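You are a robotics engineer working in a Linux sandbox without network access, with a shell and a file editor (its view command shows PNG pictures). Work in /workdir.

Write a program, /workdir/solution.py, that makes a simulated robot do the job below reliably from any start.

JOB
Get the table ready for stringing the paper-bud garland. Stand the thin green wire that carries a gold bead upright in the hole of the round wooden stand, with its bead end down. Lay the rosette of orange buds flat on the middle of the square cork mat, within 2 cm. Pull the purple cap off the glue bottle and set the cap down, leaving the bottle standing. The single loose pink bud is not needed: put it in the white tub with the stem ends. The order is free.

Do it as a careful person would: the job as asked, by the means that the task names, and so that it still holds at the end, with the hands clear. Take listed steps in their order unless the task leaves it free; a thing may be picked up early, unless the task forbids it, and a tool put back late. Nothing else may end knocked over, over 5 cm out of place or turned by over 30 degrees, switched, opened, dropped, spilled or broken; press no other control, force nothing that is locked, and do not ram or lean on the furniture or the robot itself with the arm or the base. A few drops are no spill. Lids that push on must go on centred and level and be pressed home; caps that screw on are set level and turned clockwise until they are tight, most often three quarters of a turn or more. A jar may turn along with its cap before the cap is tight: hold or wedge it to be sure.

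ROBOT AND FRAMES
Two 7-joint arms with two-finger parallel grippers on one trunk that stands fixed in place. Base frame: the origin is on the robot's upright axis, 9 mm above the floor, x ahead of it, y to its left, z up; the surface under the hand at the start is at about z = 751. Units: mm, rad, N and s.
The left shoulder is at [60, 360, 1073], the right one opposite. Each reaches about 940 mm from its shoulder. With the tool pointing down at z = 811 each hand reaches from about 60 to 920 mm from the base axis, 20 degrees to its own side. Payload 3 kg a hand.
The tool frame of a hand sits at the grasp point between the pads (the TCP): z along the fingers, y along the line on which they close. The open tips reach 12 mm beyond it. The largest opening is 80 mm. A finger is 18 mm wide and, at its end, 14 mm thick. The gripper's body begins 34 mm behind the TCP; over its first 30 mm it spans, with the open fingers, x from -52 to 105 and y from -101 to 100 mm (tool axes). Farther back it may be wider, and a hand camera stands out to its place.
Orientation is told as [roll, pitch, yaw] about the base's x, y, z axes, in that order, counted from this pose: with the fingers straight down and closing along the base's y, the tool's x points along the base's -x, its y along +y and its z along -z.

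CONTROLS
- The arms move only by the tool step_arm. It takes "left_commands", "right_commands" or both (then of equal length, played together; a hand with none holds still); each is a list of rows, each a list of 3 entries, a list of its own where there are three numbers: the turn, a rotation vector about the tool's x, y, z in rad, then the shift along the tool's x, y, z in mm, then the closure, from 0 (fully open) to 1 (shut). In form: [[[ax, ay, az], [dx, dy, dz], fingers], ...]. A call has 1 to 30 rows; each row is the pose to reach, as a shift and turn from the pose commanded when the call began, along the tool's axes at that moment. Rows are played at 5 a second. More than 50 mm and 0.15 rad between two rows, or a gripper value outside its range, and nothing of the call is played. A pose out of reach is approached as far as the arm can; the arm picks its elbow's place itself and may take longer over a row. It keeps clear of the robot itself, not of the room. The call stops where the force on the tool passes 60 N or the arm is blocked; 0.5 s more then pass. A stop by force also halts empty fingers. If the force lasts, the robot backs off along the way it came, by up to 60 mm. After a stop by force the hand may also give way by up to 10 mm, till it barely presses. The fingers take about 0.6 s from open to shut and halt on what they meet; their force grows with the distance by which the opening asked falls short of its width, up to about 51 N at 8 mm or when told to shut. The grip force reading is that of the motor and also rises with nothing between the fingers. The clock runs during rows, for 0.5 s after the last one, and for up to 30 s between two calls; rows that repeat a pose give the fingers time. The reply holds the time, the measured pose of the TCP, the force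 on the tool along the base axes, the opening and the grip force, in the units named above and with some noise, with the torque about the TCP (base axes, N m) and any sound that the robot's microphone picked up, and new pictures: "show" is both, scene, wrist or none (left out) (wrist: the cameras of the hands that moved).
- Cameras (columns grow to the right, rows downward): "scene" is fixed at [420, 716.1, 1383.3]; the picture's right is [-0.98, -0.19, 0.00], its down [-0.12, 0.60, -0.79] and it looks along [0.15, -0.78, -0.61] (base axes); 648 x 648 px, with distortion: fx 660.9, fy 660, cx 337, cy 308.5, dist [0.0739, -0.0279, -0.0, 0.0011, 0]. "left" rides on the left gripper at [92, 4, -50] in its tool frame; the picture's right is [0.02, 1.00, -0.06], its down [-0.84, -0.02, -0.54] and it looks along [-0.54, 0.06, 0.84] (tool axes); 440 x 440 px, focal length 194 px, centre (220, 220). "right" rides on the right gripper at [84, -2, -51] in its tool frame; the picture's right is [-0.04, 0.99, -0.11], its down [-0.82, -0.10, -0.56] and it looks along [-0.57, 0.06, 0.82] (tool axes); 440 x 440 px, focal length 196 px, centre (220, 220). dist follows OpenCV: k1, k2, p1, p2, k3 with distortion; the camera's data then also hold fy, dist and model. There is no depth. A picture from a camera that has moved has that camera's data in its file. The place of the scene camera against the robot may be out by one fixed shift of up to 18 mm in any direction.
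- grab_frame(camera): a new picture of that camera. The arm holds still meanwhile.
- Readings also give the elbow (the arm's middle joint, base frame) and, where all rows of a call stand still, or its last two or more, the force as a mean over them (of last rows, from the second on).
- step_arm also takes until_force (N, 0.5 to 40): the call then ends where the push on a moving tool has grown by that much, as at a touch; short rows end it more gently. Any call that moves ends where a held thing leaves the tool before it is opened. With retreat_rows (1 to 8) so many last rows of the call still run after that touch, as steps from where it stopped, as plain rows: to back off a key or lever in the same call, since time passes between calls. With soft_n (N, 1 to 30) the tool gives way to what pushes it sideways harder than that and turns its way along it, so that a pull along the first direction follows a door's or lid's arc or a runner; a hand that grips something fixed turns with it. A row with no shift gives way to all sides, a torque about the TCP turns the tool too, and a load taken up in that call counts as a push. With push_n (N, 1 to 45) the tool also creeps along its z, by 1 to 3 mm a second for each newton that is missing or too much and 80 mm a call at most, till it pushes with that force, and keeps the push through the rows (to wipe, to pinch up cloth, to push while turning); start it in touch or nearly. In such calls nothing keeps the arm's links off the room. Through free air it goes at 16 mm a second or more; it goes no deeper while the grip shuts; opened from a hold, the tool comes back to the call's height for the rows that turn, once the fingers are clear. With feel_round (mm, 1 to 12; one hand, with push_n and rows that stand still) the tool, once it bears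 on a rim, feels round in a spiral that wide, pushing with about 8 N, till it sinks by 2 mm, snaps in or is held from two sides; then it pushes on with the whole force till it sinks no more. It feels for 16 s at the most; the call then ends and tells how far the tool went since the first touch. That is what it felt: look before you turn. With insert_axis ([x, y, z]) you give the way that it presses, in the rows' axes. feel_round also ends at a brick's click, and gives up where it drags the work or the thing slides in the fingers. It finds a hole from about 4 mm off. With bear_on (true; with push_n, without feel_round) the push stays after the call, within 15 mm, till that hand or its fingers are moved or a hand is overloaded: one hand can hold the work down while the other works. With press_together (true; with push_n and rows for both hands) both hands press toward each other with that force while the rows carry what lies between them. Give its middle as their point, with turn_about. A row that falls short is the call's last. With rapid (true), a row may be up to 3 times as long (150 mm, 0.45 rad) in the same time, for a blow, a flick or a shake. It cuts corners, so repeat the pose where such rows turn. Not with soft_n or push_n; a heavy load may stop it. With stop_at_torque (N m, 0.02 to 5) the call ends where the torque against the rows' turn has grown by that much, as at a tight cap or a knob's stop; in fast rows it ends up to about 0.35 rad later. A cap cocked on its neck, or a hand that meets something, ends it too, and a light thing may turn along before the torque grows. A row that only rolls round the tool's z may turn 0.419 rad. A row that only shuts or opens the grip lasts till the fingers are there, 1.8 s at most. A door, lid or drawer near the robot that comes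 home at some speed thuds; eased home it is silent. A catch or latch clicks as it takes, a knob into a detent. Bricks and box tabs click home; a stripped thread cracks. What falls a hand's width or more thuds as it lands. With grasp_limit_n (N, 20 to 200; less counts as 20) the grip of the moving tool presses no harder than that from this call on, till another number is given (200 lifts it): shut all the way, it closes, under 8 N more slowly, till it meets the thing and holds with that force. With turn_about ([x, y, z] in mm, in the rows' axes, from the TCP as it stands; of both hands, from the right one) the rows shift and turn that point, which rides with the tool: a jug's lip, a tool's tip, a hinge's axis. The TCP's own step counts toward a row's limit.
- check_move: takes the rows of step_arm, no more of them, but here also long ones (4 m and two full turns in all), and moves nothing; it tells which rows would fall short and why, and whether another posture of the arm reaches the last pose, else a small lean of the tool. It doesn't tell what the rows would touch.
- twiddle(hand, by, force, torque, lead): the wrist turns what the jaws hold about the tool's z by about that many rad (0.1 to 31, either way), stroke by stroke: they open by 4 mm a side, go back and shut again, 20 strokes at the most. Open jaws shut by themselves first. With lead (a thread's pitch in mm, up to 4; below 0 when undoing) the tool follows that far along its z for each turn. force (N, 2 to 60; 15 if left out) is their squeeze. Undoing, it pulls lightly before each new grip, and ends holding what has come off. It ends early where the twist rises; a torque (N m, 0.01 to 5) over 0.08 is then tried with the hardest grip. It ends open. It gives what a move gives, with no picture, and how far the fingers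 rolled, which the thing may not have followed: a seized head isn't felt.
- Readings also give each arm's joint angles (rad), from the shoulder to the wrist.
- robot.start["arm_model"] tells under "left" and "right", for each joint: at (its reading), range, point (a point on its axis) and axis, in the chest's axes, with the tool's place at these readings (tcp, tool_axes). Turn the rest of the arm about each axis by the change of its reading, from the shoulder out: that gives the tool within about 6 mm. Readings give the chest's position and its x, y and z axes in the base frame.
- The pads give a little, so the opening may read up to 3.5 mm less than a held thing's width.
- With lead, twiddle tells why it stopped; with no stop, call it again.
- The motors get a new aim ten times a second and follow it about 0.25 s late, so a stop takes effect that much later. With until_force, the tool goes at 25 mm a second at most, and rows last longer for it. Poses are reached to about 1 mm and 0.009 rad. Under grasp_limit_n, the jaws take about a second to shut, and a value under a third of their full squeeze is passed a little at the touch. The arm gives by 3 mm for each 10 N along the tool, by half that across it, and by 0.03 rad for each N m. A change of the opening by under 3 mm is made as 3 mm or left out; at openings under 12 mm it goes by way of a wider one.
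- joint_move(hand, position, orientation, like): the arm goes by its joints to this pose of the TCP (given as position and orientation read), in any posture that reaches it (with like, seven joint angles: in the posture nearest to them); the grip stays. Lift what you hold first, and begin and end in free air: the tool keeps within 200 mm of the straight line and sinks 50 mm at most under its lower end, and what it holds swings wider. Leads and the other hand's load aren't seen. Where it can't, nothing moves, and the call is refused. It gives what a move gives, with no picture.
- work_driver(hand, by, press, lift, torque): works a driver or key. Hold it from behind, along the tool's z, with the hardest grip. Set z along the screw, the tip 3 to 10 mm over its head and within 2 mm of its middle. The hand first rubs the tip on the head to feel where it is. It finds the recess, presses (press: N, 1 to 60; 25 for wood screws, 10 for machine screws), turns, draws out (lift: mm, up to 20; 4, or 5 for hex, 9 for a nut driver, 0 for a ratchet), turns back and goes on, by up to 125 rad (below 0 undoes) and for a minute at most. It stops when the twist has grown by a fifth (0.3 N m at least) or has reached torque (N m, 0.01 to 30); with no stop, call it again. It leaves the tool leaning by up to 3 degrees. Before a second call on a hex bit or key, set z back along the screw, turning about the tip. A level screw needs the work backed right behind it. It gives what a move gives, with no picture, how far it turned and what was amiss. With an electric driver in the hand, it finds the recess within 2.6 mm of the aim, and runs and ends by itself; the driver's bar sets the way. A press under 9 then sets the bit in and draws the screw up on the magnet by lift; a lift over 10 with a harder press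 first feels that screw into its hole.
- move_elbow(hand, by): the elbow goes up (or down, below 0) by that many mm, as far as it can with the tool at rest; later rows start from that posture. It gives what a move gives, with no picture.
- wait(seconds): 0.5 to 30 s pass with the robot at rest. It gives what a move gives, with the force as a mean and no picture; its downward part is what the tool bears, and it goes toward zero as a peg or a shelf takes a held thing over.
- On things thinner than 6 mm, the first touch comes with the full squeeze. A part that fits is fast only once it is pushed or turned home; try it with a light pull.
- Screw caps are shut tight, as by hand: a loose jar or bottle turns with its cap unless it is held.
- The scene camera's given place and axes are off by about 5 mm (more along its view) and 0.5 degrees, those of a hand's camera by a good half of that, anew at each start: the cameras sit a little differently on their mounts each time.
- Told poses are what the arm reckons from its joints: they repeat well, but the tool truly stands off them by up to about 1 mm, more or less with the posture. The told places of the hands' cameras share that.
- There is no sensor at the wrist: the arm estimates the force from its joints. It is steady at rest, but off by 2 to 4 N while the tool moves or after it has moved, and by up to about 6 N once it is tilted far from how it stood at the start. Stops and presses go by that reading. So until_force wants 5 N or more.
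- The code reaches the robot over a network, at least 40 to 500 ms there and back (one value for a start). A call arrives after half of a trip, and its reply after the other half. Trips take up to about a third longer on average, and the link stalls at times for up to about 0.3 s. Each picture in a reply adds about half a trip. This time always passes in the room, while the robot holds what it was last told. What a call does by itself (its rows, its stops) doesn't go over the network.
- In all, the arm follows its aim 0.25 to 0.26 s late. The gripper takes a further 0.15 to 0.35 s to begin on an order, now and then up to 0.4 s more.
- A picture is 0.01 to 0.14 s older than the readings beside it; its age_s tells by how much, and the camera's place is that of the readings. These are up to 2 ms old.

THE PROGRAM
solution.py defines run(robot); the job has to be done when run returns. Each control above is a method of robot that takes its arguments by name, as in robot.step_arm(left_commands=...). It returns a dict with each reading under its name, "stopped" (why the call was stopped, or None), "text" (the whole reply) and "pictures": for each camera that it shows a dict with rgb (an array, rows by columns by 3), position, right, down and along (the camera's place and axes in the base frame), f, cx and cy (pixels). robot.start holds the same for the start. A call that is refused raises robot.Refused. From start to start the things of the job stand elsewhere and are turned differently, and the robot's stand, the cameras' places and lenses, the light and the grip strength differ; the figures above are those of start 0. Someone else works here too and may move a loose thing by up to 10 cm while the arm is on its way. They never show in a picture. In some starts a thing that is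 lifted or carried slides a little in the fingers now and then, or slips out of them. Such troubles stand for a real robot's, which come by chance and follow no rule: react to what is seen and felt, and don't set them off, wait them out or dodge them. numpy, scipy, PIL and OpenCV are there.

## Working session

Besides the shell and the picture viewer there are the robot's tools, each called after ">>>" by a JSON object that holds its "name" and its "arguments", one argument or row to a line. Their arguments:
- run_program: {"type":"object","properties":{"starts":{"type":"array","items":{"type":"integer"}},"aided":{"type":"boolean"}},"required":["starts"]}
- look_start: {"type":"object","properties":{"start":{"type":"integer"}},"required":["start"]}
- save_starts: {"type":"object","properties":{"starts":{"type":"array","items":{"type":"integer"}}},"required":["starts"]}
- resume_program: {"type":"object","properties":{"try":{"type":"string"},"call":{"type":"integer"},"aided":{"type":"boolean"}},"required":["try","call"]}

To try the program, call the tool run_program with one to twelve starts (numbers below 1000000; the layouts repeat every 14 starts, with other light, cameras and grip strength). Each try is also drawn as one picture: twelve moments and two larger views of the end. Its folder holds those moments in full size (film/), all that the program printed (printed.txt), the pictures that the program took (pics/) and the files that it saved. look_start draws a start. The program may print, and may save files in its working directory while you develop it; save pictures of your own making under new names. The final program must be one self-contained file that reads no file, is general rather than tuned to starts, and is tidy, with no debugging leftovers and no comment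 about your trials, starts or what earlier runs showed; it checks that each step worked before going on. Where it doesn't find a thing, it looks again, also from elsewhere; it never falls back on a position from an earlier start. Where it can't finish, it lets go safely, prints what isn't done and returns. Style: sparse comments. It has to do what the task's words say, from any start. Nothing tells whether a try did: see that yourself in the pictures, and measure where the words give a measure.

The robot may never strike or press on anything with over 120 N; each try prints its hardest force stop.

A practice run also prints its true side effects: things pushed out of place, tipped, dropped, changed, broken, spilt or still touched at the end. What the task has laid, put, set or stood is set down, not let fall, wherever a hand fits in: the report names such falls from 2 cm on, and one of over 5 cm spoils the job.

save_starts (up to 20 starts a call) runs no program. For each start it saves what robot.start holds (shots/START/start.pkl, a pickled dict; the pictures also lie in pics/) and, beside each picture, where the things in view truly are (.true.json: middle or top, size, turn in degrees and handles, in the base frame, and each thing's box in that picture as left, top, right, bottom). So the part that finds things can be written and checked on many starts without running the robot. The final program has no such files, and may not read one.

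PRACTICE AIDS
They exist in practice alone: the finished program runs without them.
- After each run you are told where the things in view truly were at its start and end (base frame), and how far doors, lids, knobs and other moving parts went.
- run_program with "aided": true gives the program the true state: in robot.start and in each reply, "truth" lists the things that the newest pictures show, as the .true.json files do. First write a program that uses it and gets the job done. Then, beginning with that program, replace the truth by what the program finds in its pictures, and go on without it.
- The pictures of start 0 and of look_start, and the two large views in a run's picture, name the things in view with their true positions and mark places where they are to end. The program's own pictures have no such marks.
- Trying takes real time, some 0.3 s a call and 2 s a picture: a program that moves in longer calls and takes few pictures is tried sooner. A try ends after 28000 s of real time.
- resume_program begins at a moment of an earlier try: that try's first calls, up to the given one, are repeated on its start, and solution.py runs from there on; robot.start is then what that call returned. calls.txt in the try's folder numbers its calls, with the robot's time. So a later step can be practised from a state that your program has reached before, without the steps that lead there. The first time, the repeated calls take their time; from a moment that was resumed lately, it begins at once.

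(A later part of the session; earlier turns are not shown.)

```bash
cd /workdir && cat dev/src/g_job.py; cat dev/x_wire.py dev/x_debug.py
```

```text
# ---------------------------------------------------------------- the job

HOVER, CARRY, FINGERTIP = 150, 62, 12
MOST_ROUNDS, MOST_TRIES = 24, 4
GENTLE_GRIP, FIRM_GRIP, FULL_GRIP = 20, 30, 200
WIRE_LEAN, WIRE_HOLD, HOLE_DEPTH = 35, 74, 21
FINGER_CORNER = np.array([-9., 0., FINGERTIP])
WIRE_WAY = turn('y', np.degrees(WIRE_SLOPE) - WIRE_LEAN)[:, 0]
WIRE_PINCH = FINGER_CORNER + turn('y', -WIRE_LEAN) @ [0, 0, WIRE_HOLD * WIRE_SLOPE - BEAD_RADIUS]
WIRE_TIP = WIRE_PINCH + (WIRE_HOLD + WIRE_STUB) * WIRE_WAY
COLLAR_HOLD, BODY_HOLD, CAP_HOLD, PULL = 90, 62, 121.5, 32


@dataclass
class Grasp:
    """How a thing is taken: the opening before, the gap that shows it is held, and its extent in the hand."""
    opening: float
    gaps: tuple
    points: np.ndarray


GRASPS = {
    'bud': Grasp(30, (1.5, 12), box((-28, 28), (-5, 5), (5, 12))),
    'rosette': Grasp(76, (36, 58), box((-27, 27), (-27, 27), (4, 12))),
    'cap': Grasp(36, (5, 27), box((-14, 14), (-7, 7), (0, 19))),
    'wire': Grasp(24, (-1, 4), np.linspace(WIRE_TIP, WIRE_TIP - WIRE_LENGTH * WIRE_WAY, 15)),
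    'bottle': Grasp(56, (16, 24), np.zeros((0, 3))),
}


@dataclass
class Load:
    """What a hand holds, and where it can be set down if things go wrong."""
    kind: str
    points: np.ndarray
    refuge: Pose
    joints: np.ndarray


def tracked(pose, before, after):
    """The pose, shifted and turned as the thing's estimate was."""
    period = KINDS[before.kind].symmetry
    angle = (after.yaw - before.yaw + period / 2) % period - period / 2 if period else 0.
    return pose.turned(turn('z', angle), at(before.xy, 0.)).moved(at(after.xy - before.xy, after.base - before.base))


def upright(tip, point, yaw):
    """The pose in which a held wire, with its tip there in the tool's axes, stands on that point."""
    way = tip - WIRE_PINCH
    pose = tool(point, yaw, np.degrees(np.arctan2(way[0], way[2])))
    return pose.moved(-pose.axes @ tip)


class Job:
    def __init__(self, robot):
        self.link = Link(robot)
        self.arms = [Arm(self.link, side) for side in ('left', 'right')]
        self.scene = Scene(self.link, self.arms)
        self.things, self.placed = self.scene.things, self.scene.placed
        self.failures = Counter()
        self.bottle_home = None

    @property
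    def table(self):
        return self.scene.table

    def other(self, arm):
        return self.arms[1 - self.arms.index(arm)]

    # Getting about

    def travel(self, arm, joints, floor=HOVER + 20, ignored=()):
        tips = finger_points(arm.gap)
        if arm.load:
            tips = np.vstack([tips, arm.load.points])
        path = way_round(arm, joints, self.scene.obstacles(*ignored), tips, self.other(arm), floor)
        if path is None:
            raise Trouble(f'there is no clear way for the {arm.side} hand')
        arm.follow(path, 28 if arm.load else 42)

    def park(self, arm):
        goal = self.scene.station(arm, *PARKED)
        if norm(arm.pose.position - goal.position) > 40 or norm(arm.pose.rotation_to(goal)) > .2:
            arm.opening = 80.
            self.travel(arm, arm.chain.solve(goal, HOME_JOINTS), HOVER + 50)

    def survey(self, *stations):
        if self.scene.ground:
            for arm in self.arms:
                self.park(arm)
        self.scene.survey(stations or (NEAR, FAR))

    def need(self, *kinds):
        for stations in ((OUTWARD, FAR, INWARD, NEAR), (CLOSE_IN, OUTER, FAR_INWARD, FAR, NEAR)):
            if not self.scene.seen.issuperset(kinds):
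                self.survey(*stations)
        for kind in kinds:
            if kind not in self.scene.seen:
                raise Trouble(f'the {kind} is not to be seen')

    def confirm(self, kind, arm):
        """Looks at the thing from where the hand is, and if need be from higher up."""
        thing = self.scene.check(kind, arm)
        if not thing:
            pose = arm.pose
            arm.move(pose.raised(max(self.table + HOVER + 40 - pose.position[2], 40)))
            thing = self.scene.check(kind, arm)
        if not thing:
            self.scene.seen.discard(kind)
            raise Trouble(f'the {kind} is not where it was')
        return thing

    def approach(self, kind, make_plan, looks, floor=HOVER + 20):
        """Goes through the first poses of a plan, looking at the thing; plans anew if it has been moved.

        Returns the plan and its route, corrected by what was seen last.
        """
        for _ in range(4):
            plan = make_plan()
            if not plan:
                raise Trouble(f'the {kind} is out of reach')
            arm, before, bottle = plan.arm, self.things[kind], self.things.get('bottle')
            if not self.other(arm).load:
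                self.park(self.other(arm))
            if not arm.load:
                arm.opening = plan.legs[0].opening
            self.travel(arm, plan.starts[0], floor)
            route = plan.route
            for k in range(looks):
                arm.move(route[k])
                after = self.confirm(kind, arm)
                route = [tracked(pose, before, after) for pose in plan.route]
                if (norm(after.xy - before.xy) > 12 or norm(route[0].rotation_to(plan.route[0])) > .25
                        or kind != 'bottle' and self.things.get('bottle') is not bottle):
                    if k:
                        arm.move(plan.route[0])
                    break
            else:
                if norm(arm.pose.position - route[looks - 1].position) > 16:
                    arm.move(route[looks - 1])
                return plan, route
        raise Trouble(f'the {kind} does not stay put')

    def touch_down(self, arm, pose, above, below):
        """Goes down to the pose by feel. Returns how far over it the hand met something, or None."""
        arm.move(pose.raised(above), 15)
        height = None
        while arm.feel(UP * (pose.position[2] - below - arm.pose.position[2])):
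            earlier, height = height, arm.pose.position[2] - pose.position[2]
            if height < 2.5 or earlier is not None and earlier - height < 1.5:
                return height
        return None

    def withdraw(self, arm):
        arm.move(arm.pose.backed(45), 20)
        if arm.pose.position[2] < self.table + HOVER - 10:
            arm.move(arm.pose.raised(self.table + HOVER - arm.pose.position[2]))

    def set_down(self, arm, pose, play=(-6, 14)):
        """Lowers the load until it bears, lets go and withdraws."""
        kind = arm.load.kind
        height = self.touch_down(arm, pose, 20, 8)
        if height is None or not play[0] < height < play[1]:
            raise Trouble(f'the {kind} did not come down where it should')
        if kind in ('bud', 'rosette'):
            arm.nudge(1.3 * UP)
        arm.open(min(arm.gap + 18, 80), gently=True)
        self.withdraw(arm)

    # Taking small things from the table

    def wire_grasp(self, wire, yaw):
        pose = tool(at(wire.xy - WIRE_HOLD * heading(wire.yaw), self.table), yaw, WIRE_LEAN, 180)
        return pose.moved(-pose.axes @ FINGER_CORNER)

    def grasp_plan(self, kind, arm, *ignored):
        thing = self.things[kind]
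        if kind == 'wire':
            costs, poses = [0], [self.wire_grasp(thing, thing.yaw)]
        else:
            turns = np.arange(0, 360, 45) if kind == 'rosette' else np.add.outer((0, 180), (0, -25, 25)).ravel()
            costs = [8 * (angle % 45 > 0) for angle in turns]
            poses = [tool(at(thing.xy, self.table + thing.base + FINGERTIP), thing.yaw + angle) for angle in turns]
        routes = [[pose.raised(by) for by in (HOVER - FINGERTIP, CARRY - FINGERTIP, 17, 0)] for pose in poses]
        within = ['tub'] * (thing.base == TUB_FLOOR) + ['mat'] * (thing.base == MAT_TOP)
        return choose(costs, Leg(arm, routes, self.scene.obstacles(kind, *within, *ignored), GRASPS[kind].opening))

    def pick(self, kind, arm):
        _, route = self.approach(kind, lambda: self.grasp_plan(kind, arm), 3)
        slack = 3 if self.scene.felt else 9
        height = self.touch_down(arm, route[-1], slack + 6, slack + 2)
        if height is None or height > slack + 1.5:
            raise Trouble(f'the fingers did not get down beside the {kind}')
        if kind != 'wire':
            arm.nudge(.7 * UP)
        if kind == 'rosette':
            arm.pinch(2 * ROSETTE_RADIUS - 4.5 - min(self.failures[kind], 2))
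        else:
            arm.shut(FULL_GRIP if kind == 'wire' else GENTLE_GRIP)
        low, high = GRASPS[kind].gaps
        if not low < arm.gap < high:
            raise Trouble(f'the fingers did not shut on the {kind}')
        thing = self.things.pop(kind)
        self.placed.discard(kind)
        arm.load = Load(kind, GRASPS[kind].points, arm.pose, arm.joints)
        arm.move(arm.pose.raised(self.table + CARRY - arm.pose.position[2]), 12)
        if not self.holds(arm):
            raise Slip(f'the {kind} did not come up with the fingers')
        if not thing.base:
            self.scene.note_touch(self.table + height)
        return thing

    def holds(self, arm):
        """Whether the load is still in the fingers; the gap can't tell that of the wire and the rosette."""
        kind, pose = arm.load.kind, arm.pose
        if kind == 'wire':
            return find_tip(self.scene.look(arm), pose.place(WIRE_TIP[None])[0], pose.axes @ WIRE_WAY) is not None
        if kind == 'rosette':
            view = self.scene.look(arm)
            return view.read(view.green, pose.place(lathe(((9, 8), (12, 8), (15, 8))))).mean() > .1
        low, high = GRASPS[kind].gaps
        return low < arm.gap < high

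    def pick_arm(self, kind, onward_plan):
        """The arm that can best take the thing and bring it on; the bottle is moved if it is in the way."""
        def best(*ignored):
            pairs = [(self.grasp_plan(kind, arm, *ignored), onward_plan(arm, kind, *ignored)) for arm in self.arms]
            return min(((a.cost + b.cost, a, b) for a, b in pairs if a and b), key=lambda p: p[0], default=None)

        found = best()
        if not found and 'bottle' in self.things and (unhindered := best('bottle')):
            self.move_bottle_aside(unhindered[1:])
            found = best()
        if not found:
            raise Trouble(f'no hand can bring the {kind} to its place')
        return found[1].arm

    # The bud and the rosette

    def laying_plan(self, arm, target, *ignored):
        height = self.table + FINGERTIP + {'tub': TUB_FLOOR, 'mat': MAT_TOP}[target]
        thing = self.things[target]
        poses = [tool(at(thing.xy, height), thing.yaw + yaw) for yaw in range(0, 360, 30)]
        routes = [[pose.raised(self.table + CARRY - height), pose] for pose in poses]
        return choose([0] * len(routes), Leg(arm, routes, self.scene.obstacles(target, *ignored), 50))

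    def transfer(self, kind, target):
        self.need(kind, target)
        arm = self.pick_arm(kind, lambda arm, *ignored: self.laying_plan(arm, target, *ignored))
        thing = self.pick(kind, arm)
        _, route = self.approach(target, lambda: self.laying_plan(arm, target), 1, CARRY)
        self.set_down(arm, route[-1])
        self.things[kind] = replace(thing, xy=self.things[target].xy)
        self.scene.check(target, arm)
        self.confirm(kind, arm)
        self.placed.add(kind)

    def bud_is_away(self):
        return 'bud' in self.placed and self.things['tub'].covers(self.things['bud'].xy, np.subtract(TUB_SIZE, 10))

    def rosette_is_laid(self):
        return 'rosette' in self.placed and norm(self.things['rosette'].xy - self.things['mat'].xy) < 11

    # Moving the bottle

    def bottle_spots(self, obstacles):
        """Free places for the bottle, with a cost for getting it there."""
        start = self.things['bottle'].xy
        spots, room = self.scene.free_spots(obstacles, BOTTLE_RADIUS + 22)
        near = norm(spots - start) < 480
        spots, room = spots[near], room[near]
        hurdles = np.array([obstacles.highest(start, spot, BOTTLE_RADIUS) for spot in spots])
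        costs = norm(spots - start) / 12 + hurdles / 2 + 12 * ramp(room, 75, 40)
        return spots[hurdles <= CLUTTER_HEIGHT], costs[hurdles <= CLUTTER_HEIGHT]

    def carrying_plan(self, goal):
        start, obstacles = self.things['bottle'].xy, self.scene.obstacles('bottle')
        lift, costs, routes = obstacles.highest(start, goal, BOTTLE_RADIUS) + 12, [], []
        for yaw, lean in product(range(-180, 180, 30), (0, 20)):
            pose = tool(at(start, 0.), yaw, lean)
            pose = pose.raised(self.table + COLLAR_HOLD - pose.place(finger_points(0))[:, 2].min())
            there = pose.moved(at(goal - start, 0.))
            routes.append([pose.raised(95), pose.raised(50), pose, pose.raised(lift), there.raised(lift), there])
            costs.append(lean / 4)
        return cheapest(choose(costs, Leg(arm, routes, obstacles, GRASPS['bottle'].opening)) for arm in self.arms)

    def carry_bottle(self, goal):
        """Takes the bottle by its collar and carries it upright and unturned, just clear of what lies between."""
        plan, route = self.approach('bottle', lambda: self.carrying_plan(goal), 2, HOVER + 50)
        arm, pose, bottle = plan.arm, route[2], self.things['bottle']
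        if self.bottle_home is None:
            self.bottle_home = bottle.xy
        arm.move(pose, 8, until_force=8)
        low, high = GRASPS['bottle'].gaps
        if arm.shut(FIRM_GRIP) > high:
            arm.open(GRASPS['bottle'].opening, gently=True)
            pose = pose.raised(3.5)
            arm.move(pose)
            arm.shut(FIRM_GRIP)
        if not low < arm.gap < high:
            raise Trouble('the fingers did not shut on the collar of the bottle')
        arm.load = Load('bottle', GRASPS['bottle'].points, pose, arm.joints)
        lift, there = route[3].position[2] - route[2].position[2], pose.moved(at(goal - bottle.xy, 0.))
        arm.move(pose.raised(lift), 6)
        arm.move(there.raised(lift), 16)
        height = self.touch_down(arm, there, min(lift, 20), 6)
        if height is None or height > 14:
            raise Trouble('the bottle did not come down where it should')
        arm.open(GRASPS['bottle'].opening, gently=True)
        self.things['bottle'] = replace(bottle, xy=goal)
        arm.move(there.raised(95), 20)
        self.confirm('bottle', arm)

    def move_bottle_aside(self, plans):
        self.need('bottle')
        points = np.vstack([stack(plan.route).place(HAND_POINTS).reshape(-1, 3) for plan in plans]
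                           + [plan.arm.chain.link_points(plan.starts[0][None])[0] for plan in plans])
        points = points[points[:, 2] < self.table + BOTTLE_TOP + 60]
        spots, costs = self.bottle_spots(self.scene.obstacles('bottle'))
        distances = cKDTree(points[:, :2]).query(spots)[0]
        costs = np.where(distances > 70, costs + 20 * ramp(distances, 130, 70), np.inf)
        for k in np.argsort(costs)[:6]:
            if np.isfinite(costs[k]) and self.carrying_plan(spots[k]):
< truncated lines 326-351 >
...[hold.backed(60).raised(110), hold.backed(60), hold])
                pulls.append([pull.backed(40).raised(30), pull, pull.raised(PULL)])
            plans.append(choose([costs[k] + abs(yaw + 85) / 10 for k, yaw in options], Leg(holder, holds, obstacles, 80),
                                Leg(self.other(holder), pulls, obstacles, GRASPS['cap'].opening)))
        return cheapest(plans)

    def cap_rest_plan(self, arm, depth, lean):
        """Where to set down a cap whose lowest part is that far under the TCP."""
        obstacles, bottle = self.scene.obstacles(), self.things['bottle'].xy
        spots, room = self.scene.free_spots(obstacles, 36)
        home = bottle if self.bottle_home is None else self.bottle_home
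        off_way = cKDTree(np.linspace(bottle, home, 30)).query(spots)[0]
        costs = norm(spots - arm.pose.position[:2]) / 15 + 20 * ramp(room, 80, 36) + 60 * ramp(off_way, 90, 45)
        costs += 100 * ramp(cKDTree(self.other(arm).outline()[:, :2]).query(spots)[0], 190, 110)
        options = list(product(np.argsort(costs)[:16], range(-180, 180, 45)))
        poses = [tool(at(spots[k], self.table + depth), yaw, lean) for k, yaw in options]
        routes = [[pose.raised(42), pose] for pose in poses]
        plan = choose([costs[k] for k, _ in options], Leg(arm, routes, obstacles, 30))
        if not plan:
            raise Trouble('there is no room to set the cap down')
        return plan

    def rest_cap(self, arm, plan):
        self.travel(arm, plan.starts[0], CARRY)
        self.set_down(arm, plan.route[-1], (-8, 20))
        self.things['cap'] = Thing('cap', plan.route[-1].position[:2])
        self.placed.add('cap')
        self.scene.check('cap', arm)

    def cap_is_on(self, arm):
        view = self.scene.look(arm)
        axis = at(self.things['bottle'].xy, self.table) + np.outer(np.arange(112, 122), UP)
        return view.read(view.purple, axis[:, None] + at(circles(1.5, 4)[0], 0.)).mean() > .5

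    def uncap(self):
        if 'cap' in self.scene.seen:
            arm = self.pick_arm('cap', lambda arm, *ignored: self.grasp_plan('cap', arm, *ignored))
            self.pick('cap', arm)
            return self.rest_cap(arm, self.cap_rest_plan(arm, FINGERTIP, 0))
        self.need('bottle')

        def in_place():
            return self.uncapping_plan([self.things['bottle'].xy], [0])

        plan = in_place()
        if not plan:
            spots, costs = self.bottle_spots(self.scene.obstacles('bottle'))
            costs += norm(spots - (540, -40)) / 10
            order = np.argsort(costs)[:150]
            plan = self.uncapping_plan(spots[order], costs[order])
            if not plan:
                raise Trouble('there is no room to hold the bottle')
            self.carry_bottle(plan.legs[1].routes[plan.option][1].position[:2])
        plan, route = self.approach('bottle', in_place, 2, HOVER + 50)
        holder, puller = plan.arm, self.other(plan.arm)
        if self.bottle_home is None:
            self.bottle_home = self.things['bottle'].xy
        force = FULL_GRIP if 'cap' in self.scene.sought else FIRM_GRIP
        holder.move(route[-1], 10, until_force=10)
        if not 30 < holder.shut(force) < 44:
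            raise Trouble('the fingers did not shut on the bottle')
        across = holder.pose.axes[:2, 1]
        centre = self.things['bottle'].xy
        self.things['bottle'] = replace(self.things['bottle'],
                                        xy=centre + across * (across @ (holder.pose.position[:2] - centre)))
        self.pull_cap(holder, puller, plan, force)
        holder.feel(-8 * UP)
        holder.open(gently=True)
        self.withdraw(holder)

    def pull_cap(self, holder, puller, plan, force):
        hover, grip, _ = plan.legs[1].routes[plan.option]
        shift = at(self.things['bottle'].xy - grip.position[:2], 0.)
        puller.opening = GRASPS['cap'].opening
        self.travel(puller, plan.starts[1], HOVER + 50)
        puller.move(hover.moved(shift))
        puller.move(grip.moved(shift), 8, until_force=10)
        if not 5 < puller.shut(force) < 15:
            raise Trouble('the fingers did not shut on the cap')
        depth = CAP_HOLD - CAP_PROFILE[0][1]
        rest = self.cap_rest_plan(puller, depth, 25)
        if 'cap' not in self.scene.sought:
            self.scene.sought.append('cap')
        puller.nudge(PULL * UP, 2)
        if puller.gap < 5 or self.cap_is_on(holder):
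            raise Trouble('the cap did not come off')
        puller.load = Load('cap', GRASPS['cap'].points, rest.route[-1], rest.starts[0])
        self.rest_cap(puller, rest)

    # The wire

    def threading_plan(self, arm, tip, *ignored):
        stand, costs, routes = self.things['stand'], [], []
        radial = bearing(stand.xy - arm.chain.shoulder[:2])
        for swing, side in product(range(-120, 121, 15), (-1, 1)):
            pose = upright(tip, at(stand.xy, self.table + STAND_TOP), radial + swing)
            aside = at(45 * heading(radial + swing + 90 * side) - 25 * heading(radial + swing), 35.)
            routes.append([pose.moved(aside), pose.raised(25), pose, pose.raised(-HOLE_DEPTH)])
            costs.append(abs(swing) / 20)
        return choose(costs, Leg(arm, routes, self.scene.obstacles(*ignored), 20))

    def stand_wire(self):
        self.need('wire', 'stand')
        arm = self.pick_arm('wire', lambda arm, *ignored: self.threading_plan(arm, WIRE_TIP, *ignored))
        self.pick('wire', arm)
        _, route = self.approach('stand', lambda: self.threading_plan(arm, WIRE_TIP), 1, CARRY)
        self.thread(arm, bearing(route[0].axes[:, 2]))
        arm.open(GRASPS['wire'].opening, gently=True)
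        self.withdraw(arm)
        self.scene.look(arm)
        self.placed.add('wire')

    def wire_stands(self):
        return 'wire' in self.placed and 'wire' not in self.scene.seen

    def thread(self, arm, yaw):
        """Touches the stand beside the hole, so that tip and hole are seen in one plane, then goes over and in."""
        top, tip = self.table + STAND_TOP, WIRE_TIP
        for offset in (0, 0, 1.8, -1.8, 0):
            beside = upright(tip, at(self.things['stand'].xy + 14 * heading(yaw + 90), top), yaw)
            arm.move(beside.raised(25), 20)
            if not arm.feel(-40 * UP):
                raise Trouble('the wire does not touch the stand')
            view, touching = self.scene.look(arm), arm.pose
            stand = self.scene.locate('stand', [view], 20) or self.things['stand']
            expected = touching.place(np.array([tip, WIRE_PINCH]))
            pixels = [find_tip(view, at(expected[0], top), unit(expected[0] - expected[1])),
                      find_hole(view, self.table, stand)]
            if any(pixel is None for pixel in pixels):
                raise Trouble('the tip and the hole are not both to be seen')
            end, hole = at(view.on_plane(pixels, top), top)
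            tip = touching.local(end)
            print('tip', tip, WIRE_TIP, end, hole, stand.xy)
            arm.nudge(5 * UP)
            over = upright(tip, hole + at(offset * heading(yaw), 0.), yaw)
            if norm(over.rotation_to(touching)) < .04:
                over = touching.moved(over.place(tip[None])[0] - end)
            arm.move(over.raised(5), 5)
            arm.feel(-UP * (5 + HOLE_DEPTH + 5))
            depth = over.position[2] - arm.pose.position[2]
            print('depth', depth)
            self.scene.look(arm)
            if depth > 14:
                return
            arm.nudge((depth + 8) * UP)
        raise Trouble('the wire does not find the hole')

    # The whole

    def let_go(self, arm, slipped):
        """Sets down what the hand still holds, and brings it clear."""
        load = arm.load
        if load and (not slipped or self.holds(arm)):
            if load.kind == 'bottle':
                arm.move(load.refuge.raised(max(arm.pose.position[2] - load.refuge.position[2], 12)), 16)
            else:
                arm.move(arm.pose.raised(25), 12)
                self.travel(arm, arm.chain.solve(load.refuge.raised(45), load.joints), CARRY)
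            self.touch_down(arm, load.refuge, 12 if load.kind == 'bottle' else 25, 10)
        if load or arm.pose.position[2] < self.table + HOVER + 20:
            arm.open(min(arm.gap + 30, 80), gently=True)
            self.withdraw(arm)

    def recover(self, trouble):
        for arm in sorted(self.arms, key=lambda arm: (not arm.load, -arm.pose.position[2])):
            for _ in range(3):
                try:
                    self.let_go(arm, isinstance(trouble, Slip))
                    break
                except Trouble as more:
                    trouble = more

    def do(self):
        steps = {'bud': ('put the pink bud in the tub', self.bud_is_away, lambda: self.transfer('bud', 'tub')),
                 'rosette': ('lay the rosette on the mat', self.rosette_is_laid, lambda: self.transfer('rosette', 'mat')),
                 'cap': ('take the cap off the bottle', lambda: 'cap' in self.placed, self.uncap),
                 'wire': ('stand the wire in its hole', self.wire_stands, self.stand_wire),
                 'bottle': ('put the bottle back', self.bottle_is_home, self.return_bottle)}
        for _ in range(MOST_ROUNDS):
            kind, name = 'table', 'look over the table'
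            try:
                self.survey(*(() if self.scene.ground else (NEAR, OUTWARD, FAR, INWARD)))
                kind = next((k for k, (_, done, _) in steps.items() if self.failures[k] < MOST_TRIES and not done()), None)
                if not kind:
                    break
                name, _, step = steps[kind]
                step()
            except Trouble as trouble:
                print(f'Could not {name}: {trouble}.')
                self.failures[kind] += 1
                self.recover(trouble)
                if self.failures['table'] >= MOST_TRIES:
                    break
        undone = [name for name, done, _ in steps.values() if not done()]
        print('Not done: ' + '; '.join(undone) + '.' if undone else 'The table is ready.')


def run(robot):
    Job(robot).do()
def _do(self):
    self.survey(NEAR, OUTWARD, FAR, INWARD)
    arm=self.pick_arm('wire', lambda arm,*i: self.grasp_plan('wire',arm,*i))
    R=self.link.robot
    _print(self.link.robot.r.grab_frame(camera='scene')['t'])
    out=[]
    for n,(lift,force) in enumerate([(0,200),(0,40),(-1,200),(1,40),(0,200),(0,40),(-1,40),(1.5,40)]):
        _, route = self.approach('wire', lambda: self.grasp_plan('wire', arm), 2)
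        h=self.touch_down(arm, route[-1], 12, 8); z=arm.pose.position[2]
        self.scene.note_touch(self.table+h)
        if n==0:
            R.r.grab_frame(camera='scene'); _pickle.dump((arm.side,arm.joints),open('q.pkl','wb'))
        if lift: arm.nudge(lift*UP)
        z1=arm.pose.position[2]; arm.shut(force); z2=arm.pose.position[2]; p=arm.pose
        arm.move(p.raised(20),10); self.scene.look(arm); t=R.truth['wire']
        out.append('%s/%s dz %.1f %.1f gap %.1f up %.0f tilt %s'%(lift,force,z1-z,z2-z,arm.gap,t[0][2]-self.table,t[2]))
        arm.move(p.raised(1.5),6); arm.open(24); arm.move(p.raised(130))
    _print(*out,sep='\n')
Job.do=_do
import time as _time, pickle as _pickle, traceback as _tb
np.set_printoptions(precision=1, suppress=True, linewidth=200)
_LOG=open('trace.txt','w',buffering=1); _N=[0]; _T0=_time.time(); _JOB=[]; _PICS={}
def _log(*a): print('[%3d %5.0f]'%(_N[0],_time.time()-_T0),*a,file=_LOG)
_print=print
def print(*a,**k):
    if 'file' in k: return _print(*a,**k)
    _log('PRINT',*a)
    if str(a[0])[:1].isupper(): _print('[%d]'%_N[0],str(a[0])[:230],*a[1:])
_NAMES={'cork mat':'mat','white tub':'tub','wire stand':'stand','glue bottle':'bottle','dyed paper bud':'bud','garland wire':'wire','glue cap':'cap'}
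class _Robot:
    def __init__(s,r): s.r=r; s.start=r.start; s.Refused=r.Refused; s.truth={}
    def note(s,rep):
        T=rep.get('truth') or []; T=T['things'] if isinstance(T,dict) else T
        for t in T:
            if t['name'] in _NAMES and 'centre' in t and 'size' in t:
                k=_NAMES[t['name']]; v=(t['centre'],t['yaw'],t['tilt'])
                if s.truth.get(k)!=v:
                    held=''
                    for a in (_JOB[0].arms if _JOB else []):
                        if a.load and a.load.kind==k and a.side+'_position' in rep:
                            P=Pose(np.array(rep[a.side+'_position']),Rotation.from_euler('xyz',rep[a.side+'_orientation']).as_matrix()@FINGERS_DOWN)
                            held='inhand %s'%P.local(np.array(v[0]))
                    _log('   truth',k,*v,held); s.truth[k]=v
    def __getattr__(s,name):
        def call(**k):
            _N[0]+=1; rep=getattr(s.r,name)(**k)
            if name=='step_arm':
                for h in('left','right'):
                    if h+'_commands' in k:
                        heard=[l for l in rep['text'].splitlines() if 'heard' in l]
                        _log(h[0],len(k[h+'_commands']),{a:b for a,b in k.items() if 'commands' not in a} or '',np.array(rep[h+'_position']),'gap',rep[h+'_finger_gap'],rep[h+'_grasp_force'],'F',np.array(rep[h+'_contact_force']),'q',np.array(rep[h+'_joint angles']),'TOUCH' if 'as much as was' in (rep['stopped'] or '') else (rep['stopped'] or ''),*heard)
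            else:
                _log(name,k)
                if _JOB: 
                    j=_JOB[0]; _PICS[_N[0]]=dict(mounts=dict(j.scene.mounts),table=j.table,things={a:replace(b,view=None).__dict__ for a,b in j.things.items()},readings={a:b for a,b in j.link.readings.items() if a not in('pictures','truth','text')},truth=dict(s.truth))
            s.note(rep)
            if name!='step_arm' and _N[0] in _PICS: _PICS[_N[0]]['truth']=dict(s.truth)
            return rep
        return call
def _trace(cls,names,show=lambda r:''):
    for n in names:
        def wrap(f,n=n):
            def g(self,*a,**k):
                t=_time.time(); _a=[x.side if isinstance(x,Arm) else x for x in a if isinstance(x,(str,Arm))]
                if show is None: _log('>>',n,*_a)
                r=f(self,*a,**k)
                if show: _log('  <',n,*_a,show(r),'(%.1fs)'%(_time.time()-t))
                return r
            return g
        setattr(cls,n,wrap(getattr(cls,n)))
_trace(Job,['transfer','uncap','stand_wire','return_bottle','carry_bottle','recover','survey','pull_cap','move_bottle_aside'],None)
_trace(Job,[n for n in dir(Job) if n.endswith('_plan')],lambda p:p and (p.arm.side,round(float(p.cost),1),p.option,p.starts[0].round(1).tolist()))
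_trace(Job,['touch_down','holds'],lambda r:r if r is None else round(float(r),1))
_trace(Scene,['locate'],lambda t:t and (t.xy.round(1).tolist(),round(float(t.yaw),1),t.base,round(float(t.score),2)))
def run(robot):
    r=_Robot(robot); r.note(robot.start); j=Job(r); _JOB.append(j)
    try: j.do()
    finally:
        _log('table',j.table,j.scene.mounts); _pickle.dump(_PICS,open('state.pkl','wb'))
```

```bash
cd /workdir && sed -n 324,354p dev/src/g_job.py; cat dev/src/d_arm.py
```

```text
        for k in np.argsort(costs)[:6]:
            if np.isfinite(costs[k]) and self.carrying_plan(spots[k]):
                return self.carry_bottle(spots[k])
        raise Trouble('there is no room to move the bottle aside')

    def bottle_is_home(self):
        return self.bottle_home is None or norm(self.things['bottle'].xy - self.bottle_home) < 20

    def return_bottle(self):
        self.need('bottle')
        spots, _ = self.scene.free_spots(self.scene.obstacles('bottle'), BOTTLE_RADIUS + 4, 1)
        if not len(spots) or norm(spots - self.bottle_home).min() > 42:
            raise Trouble('the place of the bottle is taken')
        self.bottle_home = spots[norm(spots - self.bottle_home).argmin()]
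        self.carry_bottle(self.bottle_home)

    # The cap

    def uncapping_plan(self, spots, costs):
        """One hand holds the bottle from its own side, the other pulls the cap up from across."""
        obstacles, plans = self.scene.obstacles('bottle'), []
        for holder in self.arms:
            options = list(product(range(len(spots)), (-85, -70, -100, -55, -115, -40)))
            holds, pulls = [], []
            for k, yaw in options:
                hold = tool(at(spots[k], self.table + BODY_HOLD), yaw * holder.outward, 85, 180).backed(2)
                pull = tool(at(spots[k], self.table + CAP_HOLD), yaw * holder.outward + 180, 25)
                holds.append([hold.backed(60).raised(110), hold.backed(60), hold])
                pulls.append([pull.backed(40).raised(30), pull, pull.raised(PULL)])
            plans.append(choose([costs[k] + abs(yaw + 85) / 10 for k, yaw in options], Leg(holder, holds, obstacles, 80),
                                Leg(self.other(holder), pulls, obstacles, GRASPS['cap'].opening)))


# ---------------------------------------------------------------- the arms

@dataclass
class Pose:
    """One pose of a tool, or an array of them."""
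    position: np.ndarray
    axes: np.ndarray

    def __getitem__(self, index):
        return Pose(self.position[index], self.axes[index])

    def moved(self, shift):
        return Pose(self.position + shift, self.axes)

    def raised(self, by):
        return self.moved(by * UP)

    def backed(self, by):
        return self.moved(-by * self.axes[..., 2])

    def turned(self, rotation, about):
        return Pose(about + rotation @ (self.position - about), rotation @ self.axes)

    def place(self, points):
        return self.position[..., None, :] + points @ np.swapaxes(self.axes, -1, -2)

    def local(self, points):
        return (points - self.position) @ self.axes

    def rotation_to(self, other):
        """Rotation vectors in this pose's own axes."""
        return Rotation.from_matrix(np.swapaxes(self.axes, -1, -2) @ other.axes).as_rotvec()


def tool(position, yaw=0., lean=0., spin=0.):
    """The fingers point down, leaning toward the yaw; without spin the camera is on the lower side."""
    return Pose(np.array(position, float), turn('z', yaw) @ turn('y', -lean) @ FINGERS_DOWN @ turn('z', spin))


def stack(poses):
    poses = [stack(pose) if isinstance(pose, (list, tuple)) else pose for pose in poses]
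    return Pose(np.array([pose.position for pose in poses]), np.array([pose.axes for pose in poses]))


def box(*spans):
    ticks = [np.linspace(low, high, int(np.ceil((high - low) / 23)) + 1) for low, high in spans]
    return np.stack(np.meshgrid(*ticks), -1).reshape(-1, 3)


def finger_points(opening):
    finger = box((-9, 9), (opening / 2, opening / 2 + 14), (-34, 12))
    return np.vstack([finger, finger * [1, -1, 1]])


HAND_POINTS = np.vstack([box((-32, 32), (-101, 101), (-100, -34)), box((-52, -52), (-22, 22), (-100, -34)),
                         box((76, 110), (-18, 18), (-100, -42)), box((45, 70), (-12, 12), (-115, -85))])
BALL = np.vstack([-UP, UP, *[at(circles(np.cos(a), 8)[0], np.sin(a)) for a in (-.8, 0, .8)]])
# Balls that make up the forearm: toward the elbow, to the inner side, radius.
FOREARM = np.array([[0, 78, 60], [0, 40, 60], [0, 0, 56], [70, 92, 40], [120, 85, 40], [180, 50, 54], [230, 0, 62]])
HOME_JOINTS = np.array([0, .3, 0, 2, 0, 1, 0])
SEEDS = np.array([[0, .5, 0, 2, roll, .8, spin] for roll in (-1.5, 0, 1.5) for spin in (-2.6, -.8, 1)])


class Chain:
    """The kinematics of one arm, for many postures at a time."""

    def __init__(self, model, chest):
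        self.rest = np.array(model['at'])
        self.low, self.high = np.array(model['range']).T
        self.points = chest.place(np.array(model['point']))
        self.hinges = unit(np.array(model['axis']) @ chest.axes.T)
        axes = Rotation.from_matrix(chest.axes @ np.array(model['tool_axes']).T).as_matrix()
        self.tool = Pose(chest.place(np.array([model['tcp']]))[0], axes)
        self.shoulder = self.points[0]

    def forward(self, joints):
        """The tool's poses, and a point and the direction of each joint's axis."""
        rotation, shift = np.tile(np.eye(3), (len(joints), 1, 1)), np.zeros((len(joints), 3))
        points, hinges = [], []
        for point, hinge, angle in zip(self.points, self.hinges, (joints - self.rest).T[..., None, None]):
            points.append(rotation @ point + shift)
            hinges.append(rotation @ hinge)
            cross = np.cross(np.eye(3), hinge)
            rotation = rotation @ (np.eye(3) + np.sin(angle) * cross + (1 - np.cos(angle)) * cross @ cross)
            shift = points[-1] - rotation @ point
        pose = Pose(rotation @ self.tool.position + shift, rotation @ self.tool.axes)
        return pose, np.stack(points, 1), np.stack(hinges, 1)

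    def inverse(self, goal, joints, steps=50):
        """Damped least squares, elbow up and off the joint limits: the postures and whether they get there."""
        for left in range(steps, -1, -1):
            pose, points, hinges = self.forward(joints)
            twist = Rotation.from_matrix(goal.axes @ np.swapaxes(pose.axes, 1, 2)).as_rotvec()
            error = np.c_[(goal.position - pose.position) / 300, twist]
            if not left:
                return joints, norm(error) < .004
            lever = np.concatenate([np.cross(hinges, pose.position[:, None] - points) / 300, hinges], 2)
            jacobian = np.swapaxes(lever, 1, 2)
            solver = lever @ np.linalg.inv(jacobian @ lever + (.02 if left > 15 else .002) * np.eye(6))
            pull = .6 * (np.maximum(self.low + .35 - joints, 0) - np.maximum(joints - self.high + .35, 0))
            pull[:, 2] -= .15 * joints[:, 2]
            pull *= left > 10
            step = (solver @ (error[..., None] - jacobian @ pull[..., None]))[..., 0] + pull
            step /= np.maximum(1, abs(step).max(1, keepdims=True) / .35)
            joints = np.clip(joints + step, self.low + .03, self.high - .03)

    def solve(self, goal, seed):
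        joints, reached = self.inverse(stack([goal]), seed[None])
        if not reached[0]:
            raise Trouble('a pose is out of reach')
        return joints[0]

    def strain(self, joints):
        """What speaks against a posture: joints near their limits, a stretched or swung-out elbow."""
        room = np.minimum(joints - self.low, self.high - joints)
        return 30 * (ramp(room, .45, .03) ** 2).sum(-1) + 8 * joints[..., 2] ** 2 + 10 * ramp(joints[..., 3], 1., .4)

    def link_points(self, joints):
        """Points on the wrist and on the forearm, with room for the arm's own choice of its elbow."""
        pose, points, hinges = self.forward(joints)
        along = hinges[:, 4] * np.sign(self.hinges[4] @ (self.points[3] - self.points[5]))
        inward = hinges[:, 5] * -np.sign(self.shoulder[1])
        forearm = points[:, 5, None] + FOREARM[:, :1] * along[:, None] + FOREARM[:, 1:2] * inward[:, None]
        knuckle = (forearm[:, :1] - pose.position[:, None]) @ pose.axes
        swung = np.concatenate([pose.place(knuckle @ turn('z', angle)) for angle in (-30, 30)], 1)
        balls = (pose.place(np.outer((-135, -180, -225, -250), UP))[:, :, None] + 52 * BALL,
                 forearm[:, :, None] + FOREARM[:, 2, None, None] * BALL, swung[:, :, None] + FOREARM[0, 2] * BALL)
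        return np.concatenate(balls, 1).reshape(len(joints), -1, 3)


class Link:
    """The robot, with its latest readings."""

    def __init__(self, robot):
        self.robot, self.readings = robot, robot.start

    def play(self, rows, **options):
        try:
            self.readings = self.robot.step_arm(**{arm.side + '_commands': r for arm, r in rows.items()}, **options)
        except self.robot.Refused as refusal:
            raise Trouble(f'a move was refused: {refusal}') from None
        return self.readings['stopped']


class Arm:
    def __init__(self, link, side):
        self.link, self.side = link, side
        self.outward = 1 if side == 'left' else -1
        chest = Pose(np.array(link.readings['chest position']), np.array(link.readings['chest axes']).T)
        self.chain = Chain(link.readings['arm_model'][side], chest)
        self.opening = 80.
        self.load = None

    def reading(self, name):
        return np.array(self.link.readings[f'{self.side}_{name}'], float)

    @property
    def pose(self):
        axes = Rotation.from_euler('xyz', self.reading('orientation')).as_matrix() @ FINGERS_DOWN
        return Pose(self.reading('position'), axes)

    @property
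    def joints(self):
        return self.reading('joint angles')

    @property
    def gap(self):
        return float(self.reading('finger_gap'))

    @property
    def squeeze(self):
        return float(self.reading('grasp_force'))

    def outline(self):
        return np.vstack([self.pose.place(HAND_POINTS), self.chain.link_points(self.joints[None])[0]])

    def row(self, rotation=(0., 0., 0.), shift=(0., 0., 0.), opening=None):
        return [[*map(float, rotation)], [*map(float, shift)], 1 - (opening or self.opening) / 80]

    def line(self, goal, pace, count=1):
        rotation, shift = self.pose.rotation_to(goal), self.pose.local(goal.position)
        count = int(np.ceil(max(count, norm(shift) / pace, norm(rotation) / .13)))
        return [self.row(rotation * k / count, shift * k / count) for k in range(1, count + 1)]

    def play(self, rows, **options):
        stopped = self.link.play({self: rows}, **options)
        if stopped:
            kind = Touch if 'as much as was asked' in stopped else Slip if 'left the tool' in stopped else Trouble
            raise kind(f'the {self.side} hand {stopped.split(";")[0]}')

    def move(self, goal, pace=40, **options):
        """Goes straight to the pose."""
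        while len(rows := self.line(goal, pace)) > 29:
            before = self.pose.position
            self.play(rows[:29], **options)
            if norm(self.pose.position - before) < pace:
                raise Trouble(f'the {self.side} hand is stuck')
        self.play(rows + rows[-1:], **options)
        if norm(self.pose.position - goal.position) > 2.5:
            self.play(self.line(goal, pace)[:30], **options)
        if norm(self.pose.position - goal.position) > 6 or norm(self.pose.rotation_to(goal)) > .06:
            raise Trouble(f'the {self.side} hand fell short of a pose')

    def follow(self, path, pace):
        """Plays a dense path of poses, thinned out to rows."""
        steps = np.maximum(norm(np.diff(path.position, axis=0)) / pace, norm(path[:-1].rotation_to(path[1:])) / .115)
        run = np.r_[0, np.cumsum(steps)]
        count = int(np.ceil(run[-1])) + 1
        marks = np.searchsorted(run, np.linspace(0, run[-1], count + 1)[1:] - 1e-6)
        for part in np.array_split(marks, int(np.ceil(count / 20))):
            self.play([self.row(self.pose.rotation_to(path[k]), self.pose.local(path[k].position)) for k in part])
            if norm(self.pose.position - path[part[-1]].position) > 25:
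                raise Trouble(f'the {self.side} hand fell short on its way')

    def nudge(self, shift, pace=10):
        """Shifts the tool and leaves its turn as it is."""
        count = max(1, int(np.ceil(norm(shift) / pace)))
        rows = [self.row(shift=shift @ self.pose.axes * k / count) for k in range(1, count + 1)]
        self.play(rows + rows[-1:])

    def feel(self, shift, force=5, pace=2):
        """Shifts the tool slowly; tells whether it met something."""
        count = min(30, int(np.ceil(norm(shift) / pace)))
        rows = [self.row(shift=shift @ self.pose.axes * k / count) for k in range(1, count + 1)]
        try:
            self.play(rows, until_force=force)
        except Touch:
            return True
        return False

    def open(self, opening=80., gently=False):
        self.opening, self.load = opening, None
        self.play([self.row(opening=min(self.gap + 6, opening))] * 3 * gently + [self.row()] * 2)

    def shut(self, force):
        self.opening = 0.
        self.play([self.row()] * 4, grasp_limit_n=force)
        return self.gap

    def pinch(self, opening):
        """Closes to a set opening on a soft thing, whose giving way may be taken for a slip."""
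        self.opening = opening
        self.link.play({self: [self.row()] * 4})
```

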